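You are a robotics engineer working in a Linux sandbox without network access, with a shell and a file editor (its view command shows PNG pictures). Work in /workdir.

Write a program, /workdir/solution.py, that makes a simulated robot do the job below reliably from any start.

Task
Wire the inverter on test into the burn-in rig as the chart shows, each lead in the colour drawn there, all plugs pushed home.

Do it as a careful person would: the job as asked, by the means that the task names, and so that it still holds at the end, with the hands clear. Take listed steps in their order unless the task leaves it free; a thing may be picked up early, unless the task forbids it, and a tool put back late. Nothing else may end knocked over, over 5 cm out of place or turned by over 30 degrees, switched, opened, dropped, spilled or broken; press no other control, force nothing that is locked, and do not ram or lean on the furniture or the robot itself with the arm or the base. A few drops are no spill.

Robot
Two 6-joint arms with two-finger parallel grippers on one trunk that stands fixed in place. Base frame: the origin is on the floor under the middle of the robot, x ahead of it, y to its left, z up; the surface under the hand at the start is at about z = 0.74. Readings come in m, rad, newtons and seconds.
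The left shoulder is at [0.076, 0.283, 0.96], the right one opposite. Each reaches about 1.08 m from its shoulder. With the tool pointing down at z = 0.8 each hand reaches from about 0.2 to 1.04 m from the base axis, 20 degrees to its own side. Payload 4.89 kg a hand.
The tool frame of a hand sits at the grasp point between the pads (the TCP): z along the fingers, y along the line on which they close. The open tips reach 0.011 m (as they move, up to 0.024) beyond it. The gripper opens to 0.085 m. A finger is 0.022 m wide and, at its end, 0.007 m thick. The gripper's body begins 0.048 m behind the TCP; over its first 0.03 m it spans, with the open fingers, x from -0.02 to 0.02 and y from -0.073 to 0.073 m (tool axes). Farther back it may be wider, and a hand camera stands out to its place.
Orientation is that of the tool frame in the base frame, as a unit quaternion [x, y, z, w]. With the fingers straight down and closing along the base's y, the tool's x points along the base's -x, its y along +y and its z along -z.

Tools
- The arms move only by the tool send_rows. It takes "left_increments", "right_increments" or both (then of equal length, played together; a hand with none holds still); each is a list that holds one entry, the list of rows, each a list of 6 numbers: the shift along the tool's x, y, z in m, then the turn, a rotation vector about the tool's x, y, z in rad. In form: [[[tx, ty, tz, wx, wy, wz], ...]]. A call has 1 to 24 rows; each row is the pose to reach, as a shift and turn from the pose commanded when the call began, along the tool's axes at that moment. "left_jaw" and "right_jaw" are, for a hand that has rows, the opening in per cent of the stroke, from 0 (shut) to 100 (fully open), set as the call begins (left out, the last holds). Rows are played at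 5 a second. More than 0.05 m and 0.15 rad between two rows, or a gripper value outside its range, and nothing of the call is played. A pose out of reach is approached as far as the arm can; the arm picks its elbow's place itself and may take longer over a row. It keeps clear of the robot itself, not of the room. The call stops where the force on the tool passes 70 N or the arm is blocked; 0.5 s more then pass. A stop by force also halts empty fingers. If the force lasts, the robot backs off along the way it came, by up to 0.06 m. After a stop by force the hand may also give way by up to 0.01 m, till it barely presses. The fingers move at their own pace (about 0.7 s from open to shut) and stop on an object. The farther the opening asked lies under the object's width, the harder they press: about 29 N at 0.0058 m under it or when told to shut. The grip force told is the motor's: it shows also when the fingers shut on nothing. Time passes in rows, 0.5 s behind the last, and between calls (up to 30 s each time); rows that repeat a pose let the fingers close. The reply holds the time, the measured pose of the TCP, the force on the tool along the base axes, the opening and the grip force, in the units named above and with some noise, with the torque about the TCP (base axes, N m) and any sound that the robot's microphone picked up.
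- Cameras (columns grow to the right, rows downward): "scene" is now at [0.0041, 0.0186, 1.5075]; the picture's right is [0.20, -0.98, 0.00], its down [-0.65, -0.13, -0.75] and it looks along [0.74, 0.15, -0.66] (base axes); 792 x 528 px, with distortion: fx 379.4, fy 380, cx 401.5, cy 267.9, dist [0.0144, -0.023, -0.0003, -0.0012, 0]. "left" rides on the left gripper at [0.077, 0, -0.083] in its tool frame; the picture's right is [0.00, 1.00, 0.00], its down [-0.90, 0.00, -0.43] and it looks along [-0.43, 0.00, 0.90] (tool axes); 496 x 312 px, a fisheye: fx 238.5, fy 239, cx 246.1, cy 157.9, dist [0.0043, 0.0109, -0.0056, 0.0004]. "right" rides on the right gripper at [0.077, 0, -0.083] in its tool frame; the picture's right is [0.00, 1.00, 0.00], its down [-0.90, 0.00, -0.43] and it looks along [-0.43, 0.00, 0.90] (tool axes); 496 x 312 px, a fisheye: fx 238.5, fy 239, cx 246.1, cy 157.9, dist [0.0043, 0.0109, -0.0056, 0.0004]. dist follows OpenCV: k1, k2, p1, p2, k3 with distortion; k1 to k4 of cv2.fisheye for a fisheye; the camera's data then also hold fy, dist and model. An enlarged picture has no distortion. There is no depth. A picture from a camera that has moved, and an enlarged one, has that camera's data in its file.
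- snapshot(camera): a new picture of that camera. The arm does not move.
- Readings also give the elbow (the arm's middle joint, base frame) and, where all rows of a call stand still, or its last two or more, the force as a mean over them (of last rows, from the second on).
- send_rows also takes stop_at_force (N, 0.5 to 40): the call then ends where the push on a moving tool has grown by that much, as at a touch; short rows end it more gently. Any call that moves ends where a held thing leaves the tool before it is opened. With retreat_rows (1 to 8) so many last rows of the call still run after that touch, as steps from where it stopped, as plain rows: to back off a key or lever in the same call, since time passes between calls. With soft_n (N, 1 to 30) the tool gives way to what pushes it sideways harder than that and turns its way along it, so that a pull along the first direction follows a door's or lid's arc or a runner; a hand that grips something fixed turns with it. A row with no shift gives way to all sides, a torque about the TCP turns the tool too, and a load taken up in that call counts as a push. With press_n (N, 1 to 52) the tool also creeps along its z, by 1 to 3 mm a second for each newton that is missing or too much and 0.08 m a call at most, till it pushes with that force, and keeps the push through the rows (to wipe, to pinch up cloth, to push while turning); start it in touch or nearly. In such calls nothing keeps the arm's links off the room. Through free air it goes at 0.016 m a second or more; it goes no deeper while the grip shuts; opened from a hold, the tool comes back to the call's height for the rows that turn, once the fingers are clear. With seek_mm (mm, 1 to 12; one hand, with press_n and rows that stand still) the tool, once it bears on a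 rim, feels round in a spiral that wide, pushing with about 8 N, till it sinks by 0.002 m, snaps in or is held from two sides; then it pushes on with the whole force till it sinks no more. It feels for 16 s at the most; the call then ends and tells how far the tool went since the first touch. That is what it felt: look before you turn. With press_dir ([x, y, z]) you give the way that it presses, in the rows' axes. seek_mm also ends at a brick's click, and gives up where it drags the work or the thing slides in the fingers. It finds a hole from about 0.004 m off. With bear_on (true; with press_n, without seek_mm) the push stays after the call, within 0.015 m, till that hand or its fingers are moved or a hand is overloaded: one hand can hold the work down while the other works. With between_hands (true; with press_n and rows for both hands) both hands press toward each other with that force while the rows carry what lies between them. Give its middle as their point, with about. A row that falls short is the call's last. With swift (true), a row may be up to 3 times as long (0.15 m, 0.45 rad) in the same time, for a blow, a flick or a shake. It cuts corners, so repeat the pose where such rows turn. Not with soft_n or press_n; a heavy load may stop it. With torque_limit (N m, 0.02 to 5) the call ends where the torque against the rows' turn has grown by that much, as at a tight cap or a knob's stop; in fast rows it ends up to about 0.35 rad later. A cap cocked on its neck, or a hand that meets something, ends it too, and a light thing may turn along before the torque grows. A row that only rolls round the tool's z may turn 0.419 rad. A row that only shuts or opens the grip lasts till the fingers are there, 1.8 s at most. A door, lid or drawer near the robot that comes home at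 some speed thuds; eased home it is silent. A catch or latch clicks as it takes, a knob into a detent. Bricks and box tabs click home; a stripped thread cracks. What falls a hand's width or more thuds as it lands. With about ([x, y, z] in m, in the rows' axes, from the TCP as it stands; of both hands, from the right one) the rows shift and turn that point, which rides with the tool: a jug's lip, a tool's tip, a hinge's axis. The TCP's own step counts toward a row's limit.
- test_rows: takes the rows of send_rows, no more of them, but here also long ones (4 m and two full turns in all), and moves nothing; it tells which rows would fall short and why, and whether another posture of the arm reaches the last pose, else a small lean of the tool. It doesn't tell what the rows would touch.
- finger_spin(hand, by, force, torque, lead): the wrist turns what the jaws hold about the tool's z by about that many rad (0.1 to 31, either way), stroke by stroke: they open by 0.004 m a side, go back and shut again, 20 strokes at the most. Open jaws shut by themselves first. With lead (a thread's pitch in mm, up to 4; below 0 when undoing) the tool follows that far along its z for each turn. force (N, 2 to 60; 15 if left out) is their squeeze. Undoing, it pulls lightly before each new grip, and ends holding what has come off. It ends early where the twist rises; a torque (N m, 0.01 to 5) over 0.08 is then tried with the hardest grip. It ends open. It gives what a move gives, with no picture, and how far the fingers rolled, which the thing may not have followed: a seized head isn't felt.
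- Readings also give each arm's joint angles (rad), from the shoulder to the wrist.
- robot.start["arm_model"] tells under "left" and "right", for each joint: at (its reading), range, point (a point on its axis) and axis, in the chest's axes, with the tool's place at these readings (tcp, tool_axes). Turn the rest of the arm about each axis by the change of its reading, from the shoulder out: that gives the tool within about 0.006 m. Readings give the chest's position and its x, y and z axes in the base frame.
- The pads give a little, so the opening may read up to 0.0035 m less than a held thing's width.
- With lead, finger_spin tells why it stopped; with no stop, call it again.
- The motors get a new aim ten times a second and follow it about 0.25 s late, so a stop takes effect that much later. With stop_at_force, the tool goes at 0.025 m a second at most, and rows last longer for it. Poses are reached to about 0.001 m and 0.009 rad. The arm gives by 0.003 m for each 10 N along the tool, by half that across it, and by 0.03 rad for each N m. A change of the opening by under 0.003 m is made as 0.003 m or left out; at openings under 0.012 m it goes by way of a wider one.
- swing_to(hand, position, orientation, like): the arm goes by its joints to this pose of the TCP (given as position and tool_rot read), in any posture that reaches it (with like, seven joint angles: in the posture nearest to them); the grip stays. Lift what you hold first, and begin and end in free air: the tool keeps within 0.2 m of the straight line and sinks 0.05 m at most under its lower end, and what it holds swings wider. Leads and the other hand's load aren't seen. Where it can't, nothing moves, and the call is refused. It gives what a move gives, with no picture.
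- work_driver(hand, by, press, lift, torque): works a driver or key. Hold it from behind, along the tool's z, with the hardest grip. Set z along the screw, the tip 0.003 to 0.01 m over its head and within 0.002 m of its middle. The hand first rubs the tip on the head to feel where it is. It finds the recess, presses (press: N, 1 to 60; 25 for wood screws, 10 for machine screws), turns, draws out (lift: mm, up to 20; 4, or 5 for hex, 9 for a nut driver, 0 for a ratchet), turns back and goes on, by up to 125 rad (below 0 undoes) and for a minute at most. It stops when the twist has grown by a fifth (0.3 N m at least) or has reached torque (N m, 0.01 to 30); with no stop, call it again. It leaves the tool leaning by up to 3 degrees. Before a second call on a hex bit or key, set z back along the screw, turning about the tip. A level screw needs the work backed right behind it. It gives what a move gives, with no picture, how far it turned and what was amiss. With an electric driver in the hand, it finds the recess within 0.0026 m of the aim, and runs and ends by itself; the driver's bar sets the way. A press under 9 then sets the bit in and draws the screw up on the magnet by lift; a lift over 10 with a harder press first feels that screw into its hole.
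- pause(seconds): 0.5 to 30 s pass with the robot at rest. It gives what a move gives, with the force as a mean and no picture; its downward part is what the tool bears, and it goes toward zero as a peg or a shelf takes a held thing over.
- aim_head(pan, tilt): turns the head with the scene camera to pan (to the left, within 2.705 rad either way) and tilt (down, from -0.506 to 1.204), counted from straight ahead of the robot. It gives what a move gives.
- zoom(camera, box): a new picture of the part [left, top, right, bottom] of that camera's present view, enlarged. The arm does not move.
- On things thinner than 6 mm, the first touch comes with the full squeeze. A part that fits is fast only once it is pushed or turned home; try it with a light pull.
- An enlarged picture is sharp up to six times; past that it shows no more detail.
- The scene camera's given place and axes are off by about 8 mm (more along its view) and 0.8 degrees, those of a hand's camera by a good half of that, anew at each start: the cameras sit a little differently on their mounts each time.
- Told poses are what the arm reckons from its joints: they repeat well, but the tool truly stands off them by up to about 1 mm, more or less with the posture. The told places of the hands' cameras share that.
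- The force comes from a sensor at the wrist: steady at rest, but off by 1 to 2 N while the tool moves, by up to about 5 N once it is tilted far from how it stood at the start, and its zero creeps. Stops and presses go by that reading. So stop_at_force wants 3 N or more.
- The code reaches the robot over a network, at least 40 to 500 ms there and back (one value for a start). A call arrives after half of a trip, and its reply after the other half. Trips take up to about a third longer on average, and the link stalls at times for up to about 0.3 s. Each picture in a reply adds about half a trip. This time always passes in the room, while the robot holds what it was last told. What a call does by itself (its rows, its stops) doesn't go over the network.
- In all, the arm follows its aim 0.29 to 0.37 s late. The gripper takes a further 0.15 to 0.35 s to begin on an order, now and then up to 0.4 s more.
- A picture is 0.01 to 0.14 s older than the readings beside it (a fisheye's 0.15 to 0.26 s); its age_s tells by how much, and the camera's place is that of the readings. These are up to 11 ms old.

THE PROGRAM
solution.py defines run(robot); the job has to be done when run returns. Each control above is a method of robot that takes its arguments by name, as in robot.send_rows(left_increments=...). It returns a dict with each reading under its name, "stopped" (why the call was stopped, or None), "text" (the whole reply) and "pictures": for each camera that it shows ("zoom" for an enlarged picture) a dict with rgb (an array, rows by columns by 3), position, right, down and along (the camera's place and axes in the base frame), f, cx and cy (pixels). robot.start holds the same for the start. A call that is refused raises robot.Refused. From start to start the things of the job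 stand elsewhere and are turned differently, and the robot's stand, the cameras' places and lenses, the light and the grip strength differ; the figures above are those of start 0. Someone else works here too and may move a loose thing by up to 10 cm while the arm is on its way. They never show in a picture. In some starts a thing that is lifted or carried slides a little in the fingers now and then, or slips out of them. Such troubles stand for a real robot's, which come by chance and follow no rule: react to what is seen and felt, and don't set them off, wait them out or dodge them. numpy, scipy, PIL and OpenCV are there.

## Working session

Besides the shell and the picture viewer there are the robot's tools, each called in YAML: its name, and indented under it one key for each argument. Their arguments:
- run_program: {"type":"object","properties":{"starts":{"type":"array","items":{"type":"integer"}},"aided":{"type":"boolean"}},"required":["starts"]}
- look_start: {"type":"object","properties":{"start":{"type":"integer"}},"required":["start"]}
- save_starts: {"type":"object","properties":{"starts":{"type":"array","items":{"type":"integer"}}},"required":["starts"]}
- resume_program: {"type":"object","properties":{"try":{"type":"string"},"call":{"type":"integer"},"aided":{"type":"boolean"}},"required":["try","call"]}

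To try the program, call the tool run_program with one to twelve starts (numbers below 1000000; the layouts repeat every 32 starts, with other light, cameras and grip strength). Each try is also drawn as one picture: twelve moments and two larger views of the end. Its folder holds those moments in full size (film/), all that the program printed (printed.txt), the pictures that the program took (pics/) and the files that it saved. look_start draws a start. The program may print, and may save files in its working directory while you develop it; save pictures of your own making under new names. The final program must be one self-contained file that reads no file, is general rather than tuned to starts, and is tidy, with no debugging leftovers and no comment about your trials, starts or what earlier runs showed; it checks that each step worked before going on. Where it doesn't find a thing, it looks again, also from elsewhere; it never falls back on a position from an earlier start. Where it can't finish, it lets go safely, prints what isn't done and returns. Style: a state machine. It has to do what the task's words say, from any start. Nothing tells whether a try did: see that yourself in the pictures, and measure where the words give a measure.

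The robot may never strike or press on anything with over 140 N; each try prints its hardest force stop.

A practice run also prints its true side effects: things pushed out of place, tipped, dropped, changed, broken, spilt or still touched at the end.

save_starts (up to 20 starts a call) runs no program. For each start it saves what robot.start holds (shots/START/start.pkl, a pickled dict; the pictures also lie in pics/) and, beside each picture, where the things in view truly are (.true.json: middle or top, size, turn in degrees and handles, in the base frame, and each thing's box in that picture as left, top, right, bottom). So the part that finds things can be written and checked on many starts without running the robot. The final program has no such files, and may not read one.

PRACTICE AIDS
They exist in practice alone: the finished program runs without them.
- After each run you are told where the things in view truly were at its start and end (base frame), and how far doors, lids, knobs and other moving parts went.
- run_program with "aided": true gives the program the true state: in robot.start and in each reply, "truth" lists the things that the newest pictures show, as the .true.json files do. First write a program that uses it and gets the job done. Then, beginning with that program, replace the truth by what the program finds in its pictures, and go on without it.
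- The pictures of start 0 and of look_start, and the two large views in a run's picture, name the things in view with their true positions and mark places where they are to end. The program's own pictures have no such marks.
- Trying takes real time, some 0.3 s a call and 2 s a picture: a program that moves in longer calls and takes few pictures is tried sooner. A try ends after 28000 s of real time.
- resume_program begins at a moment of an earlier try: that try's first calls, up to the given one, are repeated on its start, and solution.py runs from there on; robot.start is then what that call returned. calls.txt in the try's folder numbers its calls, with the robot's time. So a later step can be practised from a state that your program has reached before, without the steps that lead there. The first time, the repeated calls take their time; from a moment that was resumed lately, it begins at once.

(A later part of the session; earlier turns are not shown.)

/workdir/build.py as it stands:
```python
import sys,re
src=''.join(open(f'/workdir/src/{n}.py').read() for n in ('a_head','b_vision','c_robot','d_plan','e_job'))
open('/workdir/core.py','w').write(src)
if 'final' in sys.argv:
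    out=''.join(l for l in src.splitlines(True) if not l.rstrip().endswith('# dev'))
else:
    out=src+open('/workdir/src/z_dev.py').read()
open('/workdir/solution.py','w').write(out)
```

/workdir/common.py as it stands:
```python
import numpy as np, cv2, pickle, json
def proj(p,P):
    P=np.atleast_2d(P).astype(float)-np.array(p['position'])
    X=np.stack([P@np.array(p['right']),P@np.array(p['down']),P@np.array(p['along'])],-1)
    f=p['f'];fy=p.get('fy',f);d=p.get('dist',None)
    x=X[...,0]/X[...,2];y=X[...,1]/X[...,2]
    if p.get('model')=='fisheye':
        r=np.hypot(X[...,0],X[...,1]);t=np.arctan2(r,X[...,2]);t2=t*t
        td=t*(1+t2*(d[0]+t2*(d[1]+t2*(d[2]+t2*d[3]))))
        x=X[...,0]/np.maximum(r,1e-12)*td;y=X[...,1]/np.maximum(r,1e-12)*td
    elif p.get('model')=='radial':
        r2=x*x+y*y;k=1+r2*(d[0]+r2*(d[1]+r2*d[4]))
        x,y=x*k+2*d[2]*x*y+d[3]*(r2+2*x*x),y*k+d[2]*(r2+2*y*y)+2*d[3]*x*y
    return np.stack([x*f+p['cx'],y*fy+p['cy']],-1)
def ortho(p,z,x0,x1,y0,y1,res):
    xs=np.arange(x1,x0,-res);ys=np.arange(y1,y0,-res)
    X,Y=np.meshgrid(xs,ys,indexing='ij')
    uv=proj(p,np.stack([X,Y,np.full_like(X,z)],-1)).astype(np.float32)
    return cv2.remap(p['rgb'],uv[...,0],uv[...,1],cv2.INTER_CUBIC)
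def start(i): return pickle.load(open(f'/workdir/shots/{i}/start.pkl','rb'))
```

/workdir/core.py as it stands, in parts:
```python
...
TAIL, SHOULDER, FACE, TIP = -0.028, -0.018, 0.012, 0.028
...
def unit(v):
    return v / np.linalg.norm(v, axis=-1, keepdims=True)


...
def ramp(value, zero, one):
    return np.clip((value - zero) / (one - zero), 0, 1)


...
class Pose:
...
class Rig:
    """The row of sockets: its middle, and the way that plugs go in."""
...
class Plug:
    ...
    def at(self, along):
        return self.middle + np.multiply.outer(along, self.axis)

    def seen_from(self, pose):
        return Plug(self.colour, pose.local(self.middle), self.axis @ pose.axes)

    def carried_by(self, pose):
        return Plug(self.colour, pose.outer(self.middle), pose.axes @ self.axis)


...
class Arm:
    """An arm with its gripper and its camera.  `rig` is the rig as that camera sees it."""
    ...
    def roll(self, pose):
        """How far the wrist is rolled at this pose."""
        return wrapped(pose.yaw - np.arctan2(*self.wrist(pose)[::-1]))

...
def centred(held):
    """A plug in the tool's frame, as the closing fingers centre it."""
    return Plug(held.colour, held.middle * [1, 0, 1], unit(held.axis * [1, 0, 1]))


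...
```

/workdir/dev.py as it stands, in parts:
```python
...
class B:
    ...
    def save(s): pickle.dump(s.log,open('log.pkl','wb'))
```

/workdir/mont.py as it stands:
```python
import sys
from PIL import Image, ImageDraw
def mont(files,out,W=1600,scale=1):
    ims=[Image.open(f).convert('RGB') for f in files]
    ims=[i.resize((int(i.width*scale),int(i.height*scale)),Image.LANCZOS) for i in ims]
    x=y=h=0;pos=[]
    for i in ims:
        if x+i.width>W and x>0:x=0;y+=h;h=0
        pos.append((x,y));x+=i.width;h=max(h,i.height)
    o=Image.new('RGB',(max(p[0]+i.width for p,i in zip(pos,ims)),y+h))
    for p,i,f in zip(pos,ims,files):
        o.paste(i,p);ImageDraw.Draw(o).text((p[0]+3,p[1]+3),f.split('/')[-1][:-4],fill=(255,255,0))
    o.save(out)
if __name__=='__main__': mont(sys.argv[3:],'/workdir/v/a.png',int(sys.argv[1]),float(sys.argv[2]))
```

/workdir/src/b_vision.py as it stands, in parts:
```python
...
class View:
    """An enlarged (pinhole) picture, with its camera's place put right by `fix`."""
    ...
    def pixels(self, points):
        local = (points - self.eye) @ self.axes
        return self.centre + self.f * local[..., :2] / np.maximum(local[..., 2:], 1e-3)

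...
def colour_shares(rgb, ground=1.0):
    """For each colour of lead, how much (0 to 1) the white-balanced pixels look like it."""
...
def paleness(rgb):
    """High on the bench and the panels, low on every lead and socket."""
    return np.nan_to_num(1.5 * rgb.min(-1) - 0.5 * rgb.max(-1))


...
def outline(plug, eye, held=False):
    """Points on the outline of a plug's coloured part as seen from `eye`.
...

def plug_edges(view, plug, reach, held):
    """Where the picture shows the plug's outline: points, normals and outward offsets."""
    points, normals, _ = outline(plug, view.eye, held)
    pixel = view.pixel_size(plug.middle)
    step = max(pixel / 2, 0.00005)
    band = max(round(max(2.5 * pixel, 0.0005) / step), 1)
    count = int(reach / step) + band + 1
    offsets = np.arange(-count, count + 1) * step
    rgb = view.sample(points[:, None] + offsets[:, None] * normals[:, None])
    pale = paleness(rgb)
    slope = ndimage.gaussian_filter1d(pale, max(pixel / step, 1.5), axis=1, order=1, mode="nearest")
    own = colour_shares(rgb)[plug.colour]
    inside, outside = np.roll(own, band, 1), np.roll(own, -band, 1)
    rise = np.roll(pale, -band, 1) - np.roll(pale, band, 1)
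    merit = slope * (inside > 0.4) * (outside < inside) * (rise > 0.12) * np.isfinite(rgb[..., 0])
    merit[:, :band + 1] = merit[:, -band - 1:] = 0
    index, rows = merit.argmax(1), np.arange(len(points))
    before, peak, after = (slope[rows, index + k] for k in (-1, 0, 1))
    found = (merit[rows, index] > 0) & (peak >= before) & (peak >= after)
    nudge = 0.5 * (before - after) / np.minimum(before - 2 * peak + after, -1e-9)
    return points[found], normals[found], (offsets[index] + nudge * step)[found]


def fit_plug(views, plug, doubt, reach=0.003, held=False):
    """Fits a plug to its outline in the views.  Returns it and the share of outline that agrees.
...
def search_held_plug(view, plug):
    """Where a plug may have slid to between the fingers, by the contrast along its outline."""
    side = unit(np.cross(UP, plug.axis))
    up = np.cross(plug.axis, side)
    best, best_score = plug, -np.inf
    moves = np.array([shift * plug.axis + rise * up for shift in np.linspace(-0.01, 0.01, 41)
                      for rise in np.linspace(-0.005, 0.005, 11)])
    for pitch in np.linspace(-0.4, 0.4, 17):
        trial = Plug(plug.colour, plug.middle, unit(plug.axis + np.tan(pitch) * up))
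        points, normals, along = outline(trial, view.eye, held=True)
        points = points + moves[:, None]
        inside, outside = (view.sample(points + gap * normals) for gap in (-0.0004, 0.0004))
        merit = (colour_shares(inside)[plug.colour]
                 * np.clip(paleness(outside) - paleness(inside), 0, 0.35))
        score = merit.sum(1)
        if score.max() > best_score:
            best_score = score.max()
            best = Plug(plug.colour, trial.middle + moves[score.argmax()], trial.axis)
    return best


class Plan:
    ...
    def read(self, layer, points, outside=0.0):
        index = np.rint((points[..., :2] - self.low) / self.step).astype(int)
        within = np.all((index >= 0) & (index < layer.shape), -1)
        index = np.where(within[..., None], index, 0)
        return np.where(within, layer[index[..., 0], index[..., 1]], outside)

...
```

View /workdir/runs/009_start0/film.png

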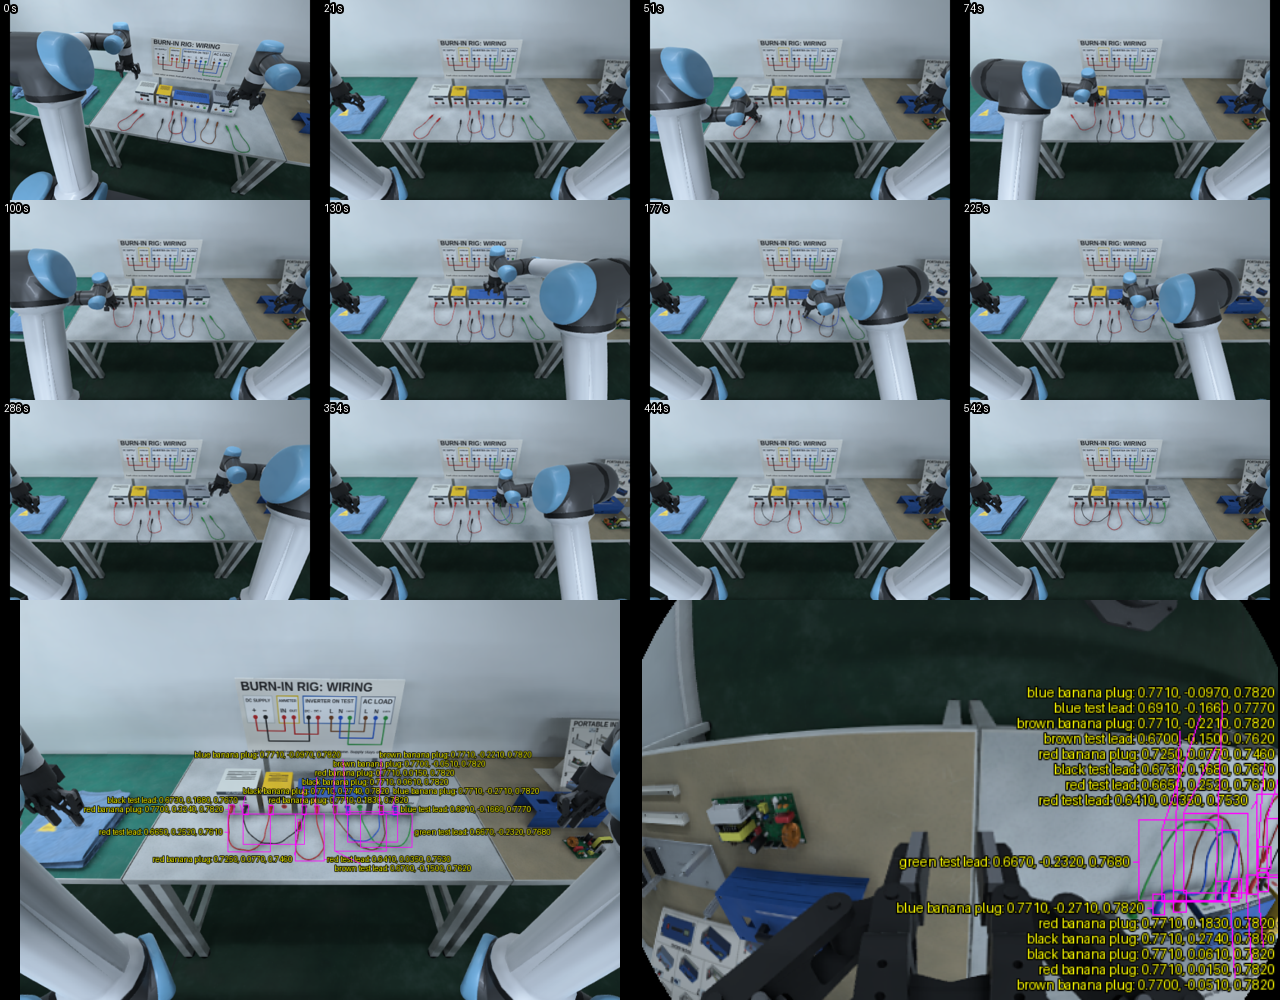

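```bash
cd /workdir && sed 's/np.float64//g; s/array//g' runs/009_start0/printed.txt | head -90 | cut -c1-250; echo ....; grep -E "^(aim|hole|enter|SEEK|push|touch|shut|carried)|heard|: the" runs/009_start0/printed.txt | tail -n +20 | cut -c1-170
```

```text
[locate_rig call 0 t 0 real 0]
[calibrate call 5 t 7.1 real 7]
[[0, 1, 2], [1, 3, 2], [1, 2, 3, 5, 4], [2, 3, 5, 4]]
Rig(middle=([0.7826, 0.0018, 0.7821]), yaw=(-0.003671434147519943)) [ 0.0038  0.0005 -0.0046  0.0052 -0.0064  0.0185] 0.19099220757047025
[[8, 11, 10, 9], [7, 11, 10, 9, 8], [9, 7, 6, 8, 5], [8, 5, 7, 6]]
Rig(middle=([0.7835, 0.0018, 0.7815]), yaw=(0.00023212629384400342)) [ 0.0017  0.0019 -0.0078 -0.0036  0.004   0.0002] 0.21166105935011123
[ 0.0026  0.0049  0.0049 -0.0141  0.0103 -0.0028] 0.025289818894662582
[survey call 23 t 35.2 real 32]
red [(([0.685, 0.342]), -26, (1.0)), (([0.727, 0.012]), 1, (1.0)), (([0.724, 0.076]), 1, (1.0)), (([0.657, 0.285]), -26, (0.98))]
black [(([0.638, 0.133]), 2, (1.0)), (([0.648, 0.057]), -7, (0.97))]
brown [(([ 0.684, -0.232]), -16, (1.0)), (([ 0.702, -0.171]), -16, (1.0))]
blue [(([ 0.682, -0.084]), -1, (1.0)), (([ 0.685, -0.021]), 4, (1.0))]
green [(([ 0.664, -0.293]), 15, (0.97)), (([ 0.68 , -0.355]), 15, (0.97))]
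filled []
[choose call 26 t 35.2 real 39]
[[ -45.9   41.5 -100.  -100. ]
 [  41.5  -42.5 -100.  -100. ]
 [-100.  -100.   -42.6   41.1]
 [-100.  -100.    40.9  -44.9]]
== 2 left Plug(colour='red', middle=([0.6568, 0.2851, 0.7458]), axis=([ 0.8966, -0.4429,  0.0033])) [((0.76), 0), ((0.32), 2), ((1.67), 3), ((1.65), 5), ((1.21), 1), ((1.19), 4), ((1.02), 6), ((0.97), 9), ((2.68), 7), ((0.76), 10), ((1.11), 8), ((1.0
[inspect call 26 t 35.2 real 41]
inspect Plug(colour='red', middle=([0.6561, 0.2854, 0.7458]), axis=([ 0.8969, -0.4421, -0.0024])) 0.91 Grip(point=([0.6481, 0.2894, 0.7458]), yaw=(-0.4579906367469268), tilt=0.25, opening=0.022) 0.0
[grasp call 28 t 44.5 real 48]
hover Plug(colour='red', middle=([0.6559, 0.2853, 0.7463]), axis=([ 0.8943, -0.4474, -0.0038])) 0.83
touch [-0.0002 -0.0002  0.0005] [0.4 0.1 0.6] True
shut [-0.0001  0.      0.0008] [0.4 0.7 0.3] 0.0122
held Plug(colour='red', middle=([-0.0086, -0.    ,  0.0234]), axis=([-0.9672, -0.    ,  0.2539])) -> Plug(colour='red', middle=([-0.0086,  0.0003,  0.023 ]), axis=([-0.9712,  0.0028,  0.2381])) 0.88
[carry call 33 t 53.4 real 57]
carried [-0.4 -0.5  0.2] 0.0122 None
[aim call 34 t 57.0 real 65]
aim [-0.0004 -0.0003 -0.    ] [ 1.    -0.015  0.001] 0.94 loose [ 0.0053 -0.0003 -0.0017] [ 0.993 -0.006  0.115] 0.74
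hole [-0.0002  0.0003 -0.0004]
[enter call 35 t 57.0 real 66]
enter [0.0005 0.0001 0.0003] -0.0009 [-0.8  0.5 -0.5] True
    40 STOPPED stopped in row 3 (left hand): it sank and bears again, or is held from two sides; the commanded pose is now the measured one
SEEK [ 0.0104 -0.0003  0.001 ] [-0.9  0.7  0.1] False stopped in row 3 (left hand): it sank and bears again, or is held from two sides; the commanded pose is now the measured one
[push call 40 t 67.7 real 87]
push 0.0133 [-17.6   2.7   3.1] False
    42 ['heard: snap']
push 0.0153 [-22.    2.1   1.7] True
[release call 42 t 70.8 real 93]
relaxed 0.0153 [-9.9  0.8 -1. ]
[let_go call 43 t 72.2 real 95]
[survey call 45 t 76.0 real 98]
red [(([0.689, 0.339]), 37, (1.0)), (([0.727, 0.012]), 1, (1.0)), (([0.724, 0.076]), 1, (1.0))]
black [(([0.637, 0.133]), 1, (1.0)), (([0.648, 0.057]), -7, (0.97))]
brown [(([ 0.684, -0.232]), -16, (1.0)), (([ 0.702, -0.17 ]), -16, (1.0))]
blue [(([ 0.682, -0.084]), -1, (1.0)), (([ 0.685, -0.021]), 4, (1.0))]
green [(([ 0.664, -0.293]), 15, (0.97)), (([ 0.68 , -0.355]), 15, (0.93))]
filled [2]
[choose call 49 t 79.8 real 106]
[[-100.    43.6 -100.  -100. ]
 [  43.8 -100.  -100.  -100. ]
 [-100.  -100.   -41.1   40.9]
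 [-100.  -100.    40.8  -44. ]]
== 0 left Plug(colour='red', middle=([0.6887, 0.3388, 0.7458]), axis=([0.799 , 0.6013, 0.0082])) [((-9.9), 0), ((1.66), 3), ((1.64), 5), ((1.21), 1), ((1.19), 4), ((1.02), 6), ((0.98), 9), ((2.67), 7), ((0.76), 10), ((1.11), 8), ((1.03), 11)]
[inspect call 49 t 79.8 real 107]
inspect Plug(colour='red', middle=([0.688 , 0.3395, 0.7461]), axis=([0.7981, 0.6025, 0.0016])) 0.9 Grip(point=([0.6808, 0.3341, 0.7461]), yaw=(0.646690820505487), tilt=0.25, opening=0.022) 0.0
[grasp call 51 t 87.8 real 113]
hover Plug(colour='red', middle=([0.6881, 0.3395, 0.7457]), axis=([0.7969, 0.604 , 0.013 ])) 0.75
touch [-0.0004 -0.0001  0.0008] [-0.3 -0.6  0.6] True
shut [-0.0004 -0.0001  0.001 ] [-0.5 -0.9  0.6] 0.0115
held Plug(colour='red', middle=([-0.0088, -0.    ,  0.0243]), axis=([-0.9719,  0.    ,  0.2353])) -> Plug(colour='red', middle=([-0.008 ,  0.0009,  0.0238]), axis=([-0.974 , -0.0058,  0.2266])) 0.91
[carry call 56 t 96.4 real 122]
carried [-0.2 -0.9 -0.2] 0.0115 None
[aim call 57 t 100.2 real 130]
aim [-0.0006 -0.0006 -0.0003] [ 1.     0.001 -0.001] 0.97 loose [-0.0073 -0.0005  0.0026] [ 0.996  0.    -0.09 ] 0.85
hole [-0.0003  0.0003 -0.0005]
[enter call 58 t 100.2 real 131]
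enter [ 0.     -0.0003  0.0001] -0.0017 [0.6 0.2 0.6] True
    63 STOPPED stopped in row 3 (left hand): it sank and bears again, or is held from two sides; the commanded pose is now the measured one
SEEK [ 0.0097 -0.0001 -0.0006] [ 0.1  0.1 -0.1] False stopped in row 3 (left hand): it sank and bears again, or is held from two sides; the commanded pose is now the measured one
[push call 63 t 111.6 real 153]
    64 ['heard: snap']
push 0.0132 [-16.1   0.9   2.8] True
[release call 64 t 113.5 real 156]
relaxed 0.0132 [-4.8  0.1  0.1]
[let_go call 65 t 114.7 real 158]
[survey call 67 t 118.2 real 161]
red [(([0.727, 0.012]), 1, (1.0)), (([0.725, 0.076]), 1, (1.0))]
black [(([0.638, 0.133]), 1, (1.0)), (([0.649, 0.057]), -7, (0.98))]
brown [(([ 0.684, -0.232]), -16, (1.0)), (([ 0.702, -0.17 ]), -16, (1.0))]
blue [(([ 0.682, -0.084]), -1, (1.0)), (([ 0.685, -0.021]), 4, (0.98))]
green [(([ 0.664, -0.293]), 15, (0.95)), (([ 0.68 , -0.355]), 15, (0.93))]
filled [0, 2]
[choose call 71 t 121.5 real 169]
== 10 right Plug(colour='blue', middle=([ 0.6823, -0.0843,  0.7458]), axis=([ 0.9997, -0.0249,  0.0074])) [((1.66), 3), ((1.64), 5), ((1.21), 1), ((1.19), 4), ((1.02), 6), ((0.97), 9), ((2.67), 7), ((0.76), 10), ((1.11), 8), ((1.03), 11)]
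[inspect call 71 t 121.5 real 169]
inspect Plug(colour='blue', middle=([ 0.6833, -0.0845,  0.745 ]), axis=([ 0.9997, -0.0241, -0.0073])) 0.95 Grip(point=([ 0.6743, -0.0843,  0.7451]), yaw=(-0.024139996480228427), tilt=0.25, opening=0.022) 0.0
[grasp call 73 t 129.6 real 175]
....
touch [0.0005 0.0006 0.0005] [-0.1 -0.3  1.2] True
shut [0.0004 0.0004 0.0008] [ 0.2 -0.4  0.5] 0.0122
carried [-0.2 -0.6  0.3] 0.0122 None
aim [0.0002 0.0002 0.0002] [ 1.     0.006 -0.006] 0.79 loose [ 0.0019 -0.     -0.0003] [ 0.999 -0.004  0.033] 0.76
hole [-0.0003  0.     -0.0005]
enter [-0.0005  0.0003 -0.0005] 0.0073 [-4.6 -1.   0.3] False
push 0.0156 [-9.6  1.2  0.9] False
    86 ['heard: snap']
push 0.0176 [-12.1  -1.1   1.8] True
touch [-0.     -0.0001  0.0005] [ 0.3 -0.5  1.6] True
shut [-0.     -0.0001  0.0008] [ 0.9 -1.   0.5] 0.0122
carried [ 0.  -0.1 -0.2] 0.0122 None
aim [-0.0004  0.0004  0.0002] [ 1.    -0.005  0.01 ] 0.82 loose [-0.0032  0.0005  0.0013] [ 1.    -0.003 -0.031] 1.0
hole [-0.0001  0.0004 -0.0002]
enter [ 0.0003  0.     -0.0005] 0.0069 [-3.3  0.4  0.5] False
push 0.0112 [-23.6  -0.9   4.6] False
    108 ['heard: snap']
push 0.0172 [-23.2  -0.2   2.3] True
touch [ 0.0006 -0.0002  0.0005] [ 0.4 -0.5  0.2] True
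shut [ 0.0006 -0.0003  0.0007] [ 0.  -0.8  1. ] 0.0122
carried [-0.6 -0.6  0.4] 0.0122 None
aim [ 0.0002 -0.0001  0.0003] [ 1.     0.001 -0.002] 0.91 loose [ 0.0023 -0.0002 -0.0004] [ 1.    -0.001  0.031] 0.76
hole [-0.0002  0.0003 -0.0003]
enter [-0.0001  0.0003 -0.0001] -0.0015 [-0.7 -0.4  0.5] True
SEEK [ 0.0103 -0.0002  0.001 ] [-1.9  0.6  0.6] False stopped in row 3 (right hand): it sank and bears again, or is held from two sides; the commanded pose is now the mea
    128 ['heard: snap']
push 0.0138 [-13.9  -1.4   2. ] True
touch [-0.0004 -0.0003  0.0005] [ 0.6 -0.3  0.4] True
shut [-0.0005 -0.0003  0.0008] [ 0.2 -0.2  0.8] 0.0122
carried [ 0.1 -0.1  0.4] 0.0122 None
aim [-0.0002  0.0001  0.0001] [ 1.     0.005 -0.001] 0.71 loose [ 0.003  -0.0007 -0.0015] [ 0.999 -0.013  0.047] 0.38
hole [-0.0003  0.0004 -0.0006]
enter [ 0.0002 -0.0004 -0.0002] -0.0005 [-0.2 -0.5  0.3] True
SEEK [0.0107 0.0001 0.0006] [-1.4 -0.8 -0.5] False stopped in row 3 (right hand): it sank and bears again, or is held from two sides; the commanded pose is now the measur
push 0.0114 [-19.7  -2.2   3. ] False
    149 ['heard: snap']
push 0.0161 [-25.   -3.1   1.9] True
touch [-0.0001 -0.      0.0005] [ 0.2 -0.4  1.4] True
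shut [-0.0001 -0.0001  0.0007] [ 0.8 -1.   1.3] 0.0122
carried [-0.5 -0.1  0.3] 0.0122 None
aim [ 0.     -0.0001  0.0002] [ 1.    -0.003  0.007] 0.76 loose [ 0.0042 -0.0001 -0.0014] [ 0.997 -0.004  0.079] 0.74
hole [-0.0001  0.0001 -0.0002]
enter [-0.     -0.0004  0.0002] 0.0069 [-3.3 -0.3  0.8] False
push 0.0135 [-15.6  -1.2   4. ] False
    169 ['heard: snap']
push 0.0163 [-22.4  -1.    4.4] True
touch [0.0003 0.0002 0.0007] [-0.1 -0.2  0.5] True
shut [0.0002 0.0004 0.0012] [ 0.2 -0.4  0.9] 0.0122
carried [ 0.3 -0.8  0.7] 0.0115 None
aim [0.0002 0.0004 0.    ] [ 1.     0.009 -0.007] 0.94 loose [-0.0007  0.0004  0.0002] [ 1.     0.009 -0.029] 1.0
hole [-0.0003  0.0004 -0.0004]
enter [ 0.0005 -0.0004 -0.0007] 0.0011 [ 0.  -0.5 -0.5] True
SEEK [0.012  0.0001 0.0003] [-7.5 -2.8  1.1] False None
push 0.0153 [-14.4  -4.6   2.4] False
    192 ['heard: snap']
push 0.0172 [-18.2  -5.7   1.8] True
touch [ 0.0005 -0.0007  0.0006] [0.1 0.  0.5] True
shut [ 0.0004 -0.0007  0.0008] [ 0.4 -0.1  0.6] 0.0122
carried [ 0.2 -0.3  0.1] 0.0122 None
aim [-0.0003  0.0003 -0.0004] [ 1.    -0.004 -0.007] 0.79 loose [-0.0017  0.0004  0.0002] [ 1.    -0.001 -0.027] 0.91
hole [ 0.      0.0003 -0.    ]
enter [-0.0001 -0.     -0.0004] 0.0059 [-7.9  0.5  0.7] False
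    211 ['heard: snap']
push 0.0156 [-15.1   2.9   2.4] True
touch [ 0.0001 -0.0002  0.0007] [ 0.8 -0.4  1. ] True
shut [ 0.0001 -0.0001  0.0011] [ 0.7 -0.4  1. ] 0.0115
carried [ 0.5 -0.2  0.9] 0.0115 None
aim [ 0.0004 -0.0005 -0.0002] [ 1.    0.   -0.02] 0.24 loose [-0.0015  0.0034 -0.0009] [1.    0.013 0.018] 0.26
hole [-0.0001  0.0003 -0.0003]
enter [ 0.0006 -0.0001 -0.0001] 0.0024 [-0.3 -0.2  0.1] True
SEEK [ 0.0081 -0.004  -0.0024] [ 0.3 -1.3  0.3] False stopped in row 3 (left hand): it sank and bears again, or is held from two sides; the commanded pose is now the meas
push 0.0085 [-28.7   0.6   7.3] False
push 0.0141 [-39.4   1.8   4.9] False
    235 ['heard: snap']
push 0.0268 [-14.4   0.    3.5] True
touch [ 0.0006 -0.0001  0.0007] [ 0.6 -0.6  0.5] True
shut [ 0.0006 -0.0001  0.0009] [ 0.3 -0.9  0.6] 0.0122
carried [-0.3 -0.6  0.3] 0.0122 None
aim [ 0.     -0.0001  0.0001] [ 1.    -0.009 -0.003] 0.82 loose [-0.0028  0.0001  0.0012] [ 0.999 -0.007 -0.042] 0.94
hole [-0.      0.0001 -0.0001]
enter [-0.0001  0.0001 -0.0005] -0.0005 [-0.9 -0.4 -0.3] True
SEEK [0.0109 0.0001 0.0002] [-1.3 -0.3  0.1] False stopped in row 3 (left hand): it sank and bears again, or is held from two sides; the commanded pose is now the measure
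push 0.0119 [-18.9   3.1   3.2] False
    256 ['heard: snap']
push 0.0157 [-23.    2.5   5.2] True
ammeter OUT: the fingers have no room
ammeter OUT: the fingers have no room
ammeter OUT: the fingers have no room
ammeter OUT: the fingers have no room
ammeter OUT: the fingers have no room
ammeter OUT: the fingers have no room
```

```bash
cd /workdir && sed 's/np.float64//g; s/array//g' runs/009_start0/printed.txt | grep -n -A22 "^== [14] " | cut -c1-220 | head -34; ls runs/009_start0/pics | grep png | tr '\n' ' '; sed -n 215,232p runs/009_start0/calls.txt | cut -c1-150
```

```text
265:== 4 left Plug(colour='black', middle=([0.6484, 0.0567, 0.7458]), axis=([ 0.9932, -0.1167,  0.0016])) [((1.66), 3), ((1.64), 5), ((1.21), 1), ((1.19), 4)]
266-[inspect call 199 t 366.4 real 603]
267-inspect Plug(colour='black', middle=([0.6482, 0.0569, 0.7463]), axis=([ 0.9932, -0.1157, -0.0106])) 0.95 Grip(point=([0.6391, 0.0564, 0.7464]), yaw=(-0.11595427708028798), tilt=0.25, opening=0.022) 0.75
268-[grasp call 201 t 372.8 real 608]
269-hover Plug(colour='black', middle=([0.6483, 0.0569, 0.7461]), axis=([ 0.9931, -0.1159,  0.0181])) 0.92
270-touch [ 0.0005 -0.0007  0.0006] [0.1 0.  0.5] True
271-shut [ 0.0004 -0.0007  0.0008] [ 0.4 -0.1  0.6] 0.0122
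272-held Plug(colour='black', middle=([-0.0081,  0.    ,  0.0234]), axis=([-0.9739, -0.    ,  0.2271])) -> Plug(colour='black', middle=([-0.0083,  0.0005,  0.0233]), axis=([-0.9754, -0.0091,  0.2203])) 0.29
273-[carry call 206 t 380.9 real 617]
274-carried [ 0.2 -0.3  0.1] 0.0122 None
275-[aim call 207 t 384.1 real 625]
276-aim [-0.0003  0.0003 -0.0004] [ 1.    -0.004 -0.007] 0.79 loose [-0.0017  0.0004  0.0002] [ 1.    -0.001 -0.027] 0.91
277-hole [ 0.      0.0003 -0.    ]
278-[enter call 208 t 384.1 real 626]
279-enter [-0.0001 -0.     -0.0004] 0.0059 [-7.9  0.5  0.7] False
280-[push call 210 t 388.5 real 636]
281-    211 ['heard: snap']
282-push 0.0156 [-15.1   2.9   2.4] True
283-[release call 211 t 390.8 real 643]
284-relaxed 0.0158 [-3.1 -0.7  0. ]
285-[let_go call 212 t 392.0 real 645]
286-[survey call 214 t 395.3 real 648]
287-red [(([0.727, 0.012]), 1, (1.0)), (([0.724, 0.076]), 1, (1.0))]
--
292:== 1 left Plug(colour='black', middle=([0.6422, 0.1427, 0.7458]), axis=([0.8135, 0.5815, 0.0054])) [((0.87), 3), ((0.84), 5), ((-8.8), 1)]
293-[inspect call 218 t 399.8 real 656]
294-inspect Plug(colour='black', middle=([0.6418, 0.1428, 0.7458]), axis=([0.8116, 0.5842, 0.0037])) 0.9 Grip(point=([0.6345, 0.1375, 0.7458]), yaw=(0.6239263703010919), tilt=0.25, opening=0.022) 0.0
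295-[grasp call 220 t 405.7 real 661]
296-hover Plug(colour='black', middle=([0.6414, 0.1428, 0.7472]), axis=([ 0.8141,  0.5711, -0.1053])) 0.74
297-touch [ 0.0001 -0.0002  0.0007] [ 0.8 -0.4  1. ] True
298-shut [ 0.0001 -0.0001  0.0011] [ 0.7 -0.4  1. ] 0.0115
299-held Plug(colour='black', middle=([-0.0084,  0.    ,  0.0227]), axis=([-0.9369, -0.    ,  0.3497])) -> Plug(colour='black', middle=([-0.0107, -0.0032,  0.023 ]), axis=([-0.9313,  0.0031,  0.3643])) 0.21
300-[carry call 225 t 414.4 real 670]
301-carried [ 0.5 -0.2  0.9] 0.0115 None
000_left.png 000_right.png 000_scene.png 005_scene.png 006_zoom.png 008_zoom.png 011_zoom.png 013_zoom.png 015_zoom.png 019_zoom.png 022_zoom.png 024_zoom.png 026_zoom.png 029_zoom.png 030_zoom.png 031_zoom.png 034_zoom.png 036_zoom.png 040_zoom.png 043_zoom.png 059_zoom.png 060_zoom.png 061_zoom.png 064_zoom.png 066_zoom.png 070_zoom.png 073_zoom.png 087_zoom.png 088_zoom.png 089_zoom.png 092_zoom.png 094_zoom.png 098_zoom.png 100_zoom.png 113_zoom.png 114_zoom.png 115_zoom.png 118_zoom.png 120_zoom.png 124_zoom.png 126_zoom.png 139_zoom.png 140_zoom.png 141_zoom.png 143_zoom.png 146_zoom.png 149_zoom.png 151_zoom.png 162_zoom.png 163_zoom.png 164_zoom.png 166_zoom.png 168_zoom.png 172_zoom.png 174_zoom.png 185_zoom.png 186_zoom.png 187_zoom.png 190_zoom.png 192_zoom.png 195_zoom.png 197_zoom.png 207_zoom.png 208_zoom.png 209_zoom.png 212_zoom.png 214_zoom.png 217_zoom.png 219_zoom.png 233_zoom.png 234_zoom.png 235_zoom.png 237_zoom.png 240_zoom.png 243_zoom.png 245_zoom.png 254_zoom.png 255_zoom.png 256_zoom.png 258_zoom.png 260_zoom.png 263_zoom.png 265_zoom.png 280_zoom.png 281_zoom.png 282_zoom.png 284_zoom.png 286_zoom.png 289_zoom.png 291_zoom.png 302_zoom.png 303_zoom.png 304_zoom.png 306_zoom.png 308_zoom.png 309_zoom.png 310_zoom.png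 313_zoom.png 315_zoom.png 316_zoom.png 317_zoom.png 319_zoom.png 321_zoom.png 322_zoom.png 323_zoom.png 325_zoom.png 327_zoom.png 328_zoom.png 329_zoom.png 332_zoom.png 334_zoom.png 335_zoom.png 336_zoom.png 338_zoom.png 340_zoom.png 341_zoom.png 342_zoom.png 215 399.8 s send_rows
216 399.8 s zoom
217 399.9 s zoom
218 400.1 s zoom
219 405.7 s send_rows
220 405.7 s zoom
221 409.3 s send_rows
222 409.4 s zoom
223 412.6 s send_rows
224 414.4 s send_rows
225 414.5 s zoom
226 418.4 s send_rows
227 418.5 s zoom
228 419.9 s send_rows
229 421.0 s send_rows
230 422.0 s send_rows
231 424.2 s send_rows
232 430.4 s send_rows
```

```bash
cd /workdir && d=runs/009_start0/pics; python mont.py 1600 0.8 $d/240_zoom.png $d/243_zoom.png $d/245_zoom.png $d/260_zoom.png $d/263_zoom.png $d/265_zoom.png $d/338_zoom.png $d/340_zoom.png $d/342_zoom.png; python -c "
from PIL import Image
print(Image.open('$d/340_zoom.png').size,Image.open('$d/265_zoom.png').size)"; cat $d/340_zoom.json
```

```text
(792, 524) (496, 496)
{"position": [0.0061, 0.0002, 1.5075], "right": [0.0017, -1.0, 0.0], "down": [-0.6596, -0.0011, -0.7516], "along": [0.7516, 0.0012, -0.6596], "f": 1574.0, "cx": 399.7, "cy": -20.1, "age_s": 0.081}
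```

View /workdir/v/a.png

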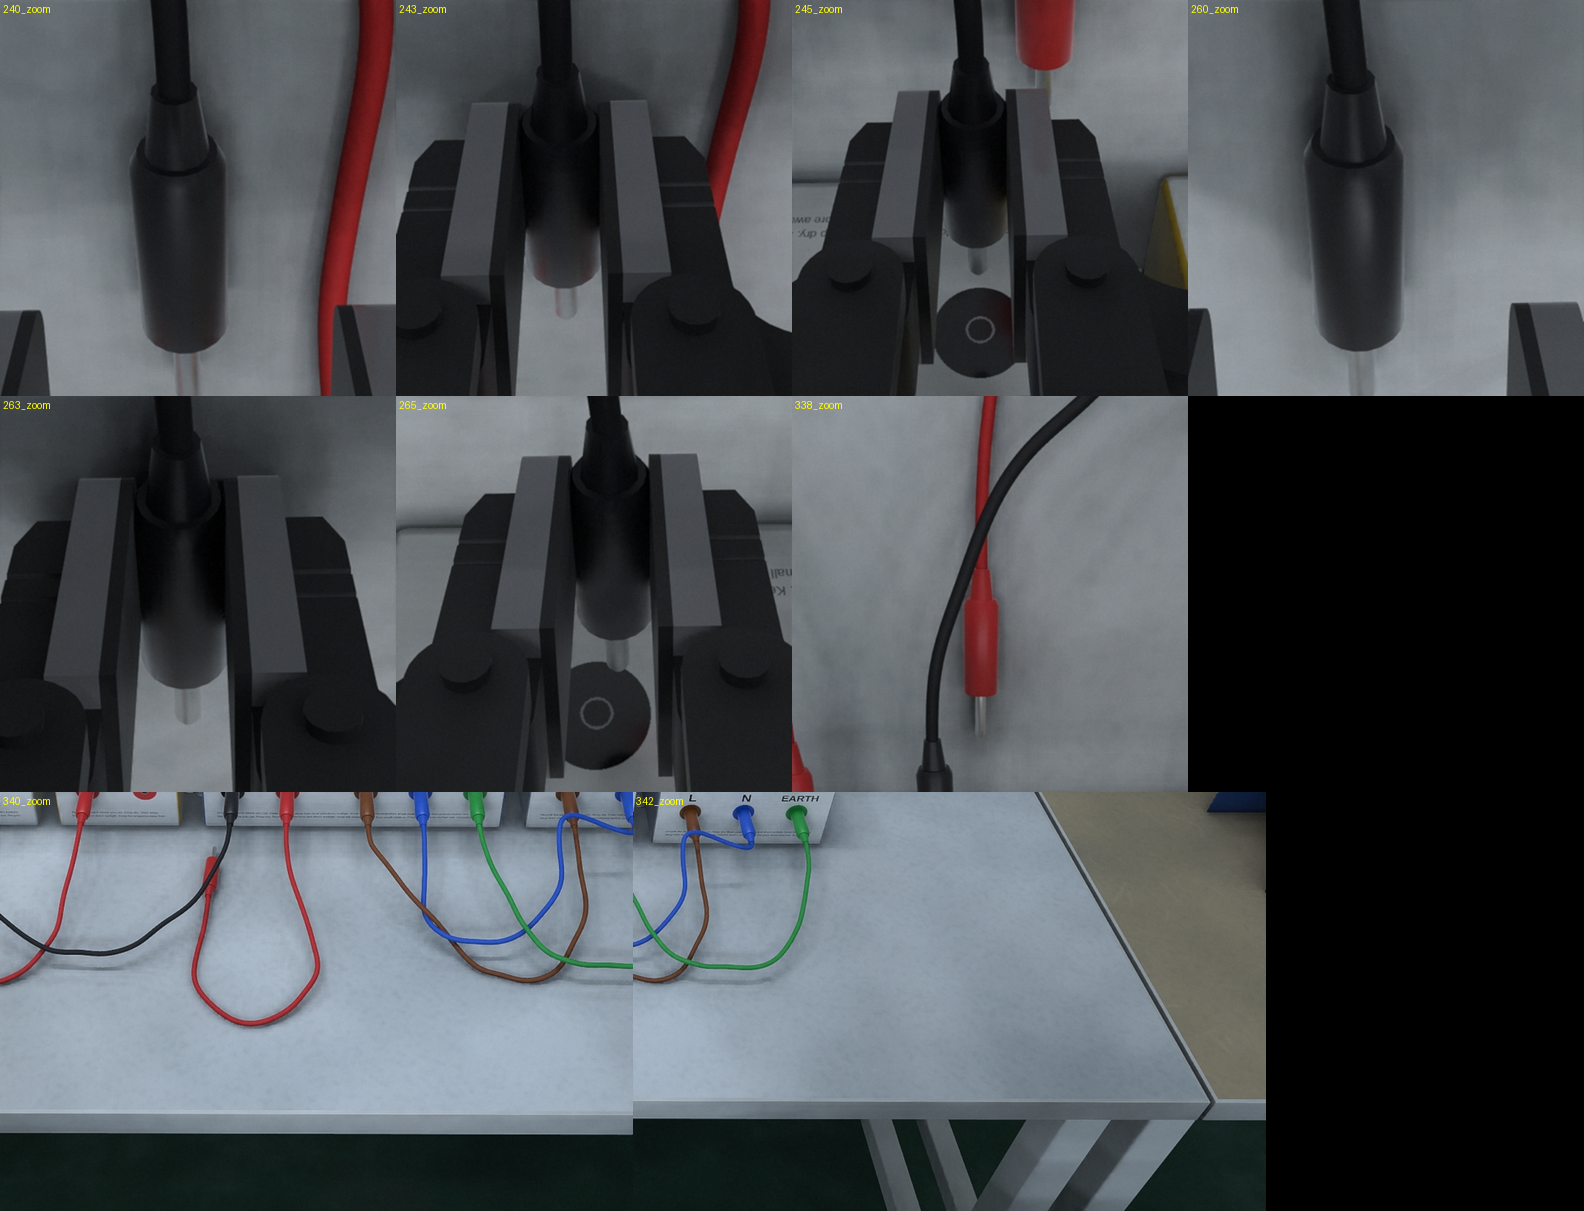

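```bash
cd /workdir && cat > off.py <<'E'
from core import *
import core, glob, json, pickle, time, re
from PIL import Image
np.set_printoptions(precision=4,suppress=True,linewidth=200)
def rd(run): return glob.glob(f'/workdir/runs/{run:03d}_*')[0]
def pic(run,name):
    f=f'{rd(run)}/pics/{name}' if isinstance(name,str) else f'{rd(run)}/pics/{name:03d}_zoom'
    p=json.load(open(f+'.json')); p['rgb']=np.array(Image.open(f+'.png').convert('RGB')); return p
def cal(run):
    c=np.load(rd(run)+'/cal.npz'); R=lambda a:Rig(a[:3],float(a[3]))
    return R(c['rig']),c['scene'],[R(a) for a in c['rigs']],c['fixes']
def draw(view,plug=None,reach=0.0008,scale=1,marks=(),held=False,im=None):
    if im is None: im=cv2.resize(view.rgb.astype(np.uint8),None,fx=scale,fy=scale,interpolation=cv2.INTER_CUBIC)
    def px(P): return np.rint((view.pixels(P)+0.5)*scale-0.5).astype(int)
    if plug is not None:
        P,N,_=outline(plug,view.eye,held)
        for q in px(P): cv2.circle(im,tuple(q),1,(255,255,0),-1)
        P,N,o=plug_edges(view,plug,reach,held)
        for q in px(P+N*o[:,None]): cv2.circle(im,tuple(q),3,(0,255,255),1)
        cv2.drawMarker(im,tuple(px(plug.at(TIP))),(255,0,255),0,10,1)
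    for m in marks:
        if m is not None: cv2.drawMarker(im,tuple(px(m)),(0,255,0),0,6,1)
    return im
def show(ims,W=1600,out='/workdir/v/a.png'):
    x=y=h=0;pos=[]
    for i in ims:
        if x+i.shape[1]>W and x>0:x=0;y+=h;h=0
        pos.append((x,y));x+=i.shape[1];h=max(h,i.shape[0])
    o=np.zeros((y+h,max(p[0]+i.shape[1] for p,i in zip(pos,ims)),3),np.uint8)
    for (x,y),i in zip(pos,ims): o[y:y+i.shape[0],x:x+i.shape[1]]=i
    Image.fromarray(o).save(out)
E
python - <<'E'
p='src/b_vision.py'; s=open(p).read()
old=s[s.index("    own = colour_shares(rgb)[plug.colour]\n    inside, outside = np.roll"):s.index("    merit[:, :band + 1]")]
s=s.replace(old,'''    merit = slope * edge_merit(plug.colour, np.roll(rgb, band, 1), np.roll(rgb, -band, 1))
''')
s=s.replace('''def plug_edges(view''','''def edge_merit(colour, inside, outside):
    """How much (0 to 1) pairs of pixels look like a plug of this colour against paler ground."""
    ground = np.nan_to_num(outside.min(-1)) + 1e-3
    own = colour_shares(inside, 1.5 * ground)[colour]
    return (ramp(own, 0.2, 0.6) * ramp(paleness(outside) - paleness(inside), 0.05, 0.10)
            * np.isfinite(inside[..., 0]))


def plug_edges(view''')
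s=s.replace('''        merit = (colour_shares(inside)[plug.colour]
                 * np.clip(paleness(outside) - paleness(inside), 0, 0.35))
        score = merit.sum(1)
''','''        score = edge_merit(plug.colour, inside, outside).sum(1)
''')
open(p,'w').write(s)
E
python build.py; cat > t7.py <<'E'
from off import *
import common
rig,sf,rigs,fixes=cal(9)
st=common.start(0)
class Rb: start=st
arms=[Arm(Rb,'left'),Arm(Rb,'right')]
# overhead, hover, held, aim
seq=[(34,36,40,43,0,'red'),(64,66,70,73,0,'red'),(92,94,98,100,1,'blue'),(118,120,124,126,1,'blue'),(143,146,149,151,1,'brown'),(166,168,172,174,1,'brown'),(190,192,195,197,1,'green'),(212,214,217,219,1,'green'),(237,240,243,245,0,'black'),(258,260,263,265,0,'black'),(284,286,289,291,0,'red')]
txt=open(rd(9)+'/printed.txt').read()
pl=re.findall(r"^inspect Plug\(colour='(\w+)', middle=array\(\[(.*?)\]\), axis=array\(\[(.*?)\]\)",txt,re.M)
ims=[]
for (a,b,c,d,k,_),(col,m,ax) in zip(seq,pl):
    V=[View(pic(9,i),fixes[k]) for i in (a,b,c,d)]; arm=arms[k]
    p=Plug(col,np.array(eval(m)),unit(np.array(eval(ax))))
    f,q=fit_plug(V[:2],p,[0.002,0.002,0.002,0.05,0.1])
    def tool(v):
        R=v.told.axes@arm.mount.axes.T; return Pose(v.told.position-R@arm.mount.position,R)
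    h=centred(f.seen_from(tool(V[2])))
    out=f'{col:5} z{f.middle[2]:.4f} pit{f.axis[2]:+.3f} q{q:.2f}'
    for v in V[2:]:
        e=h.carried_by(tool(v))
        g,q=fit_plug([v],e,[0.0007,0.001,0.0005,0.015,0.02],0.0015,held=True)
        l,ql=fit_plug([v],e,[0.005,0.001,0.005,0.015,0.2],0.0015,held=True)
        out+=f' | {((g.at(TIP)-e.at(TIP))*1e3).round(1)} q{q:.2f} loose {((l.at(TIP)-e.at(TIP))*1e3).round(1)} {l.axis[2]-e.axis[2]:+.3f} q{ql:.2f}'
    print(out)
    if a in(34,92,143,190,237,258): ims.append(draw(V[3],g,held=True)[:400,120:380])
    if a in(237,258): ims.append(draw(V[1],f)[:,120:380])
show(ims)
E
python t7.py
```

```text
red   z0.7463 pit-0.004 q0.83 | [0.3 0.7 0.8] q0.88 loose [-2.8  2.2  2.2] -0.025 q0.94 | [-0.2  0.2  0.9] q0.94 loose [-10.1   0.5   5.1] -0.102 q0.76
red   z0.7457 pit+0.006 q0.75 | [-0.9 -0.1  0.6] q0.94 loose [-3.1 -1.7  1.6] -0.020 q0.91 | [-1.3  0.6  0. ] q1.00 loose [-8.1  0.7  3. ] -0.078 q0.85
blue  z0.7443 pit+0.039 q0.69 | [0.1 0.6 0.4] q0.97 loose [-2.   0.7  1.1] -0.035 q1.00 | [0.1 0.8 0.3] q0.79 loose [-8.5  0.7  4.3] -0.121 q0.85
blue  z0.7459 pit-0.007 q0.76 | [-1.1 -0.6  0.5] q0.88 loose [-1.8 -1.9  1.1] +0.000 q0.94 | [-1.1  0.6  0.5] q0.82 loose [-9.   0.7  3.9] -0.081 q0.85
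brown z0.7459 pit-0.057 q0.53 | [-0.8  0.8  1.7] q0.68 loose [-1.3  1.   2. ] +0.054 q0.71 | [-1.2  0.5  1.9] q0.82 loose [-7.8  0.6  4.7] -0.022 q0.76
brown z0.7459 pit+0.030 q0.42 | [ 0.6  0.2 -0.4] q0.56 loose [ 1.5 -0.1 -1.3] -0.009 q0.53 | [ 0.1  0.7 -0.3] q0.68 loose [-5.1  0.3  1.8] -0.094 q0.62
green z0.7454 pit+0.021 q0.66 | [-0.5  0.6  0.1] q0.91 loose [-1.6  0.3  0.6] -0.017 q0.94 | [-0.3  0.6  0.3] q0.76 loose [-9.3  0.7  4.2] -0.114 q0.76
green z0.7447 pit+0.037 q0.61 | [0.2 0.4 0.6] q0.91 loose [-2.4  0.2  1.5] -0.043 q0.94 | [0.5 0.7 0.8] q1.00 loose [-6.   0.5  3.8] -0.092 q0.91
black z0.7461 pit+0.018 q0.94 | [-0.   0.6  0.3] q0.74 loose [-2.5  1.   1.3] -0.031 q0.71 | [-0.2  0.5  0.3] q0.76 loose [-8.4  0.7  3.8] -0.105 q0.79
black z0.7460 pit+0.004 q0.69 | [-0.4  0.6  0.4] q0.59 loose [-2.8 -1.   1.7] -0.016 q0.56 | [-0.5  0.7  0.9] q0.79 loose [-8.9  0.9  3. ] -0.082 q0.82
red   z0.7467 pit+0.016 q0.90 | [-0.7  0.7 -0.1] q1.00 loose [-2.3  0.7  0.5] -0.022 q0.97 | [-0.7  0.6 -0.1] q0.82 loose [-9.9  0.8  3.7] -0.116 q0.74
```

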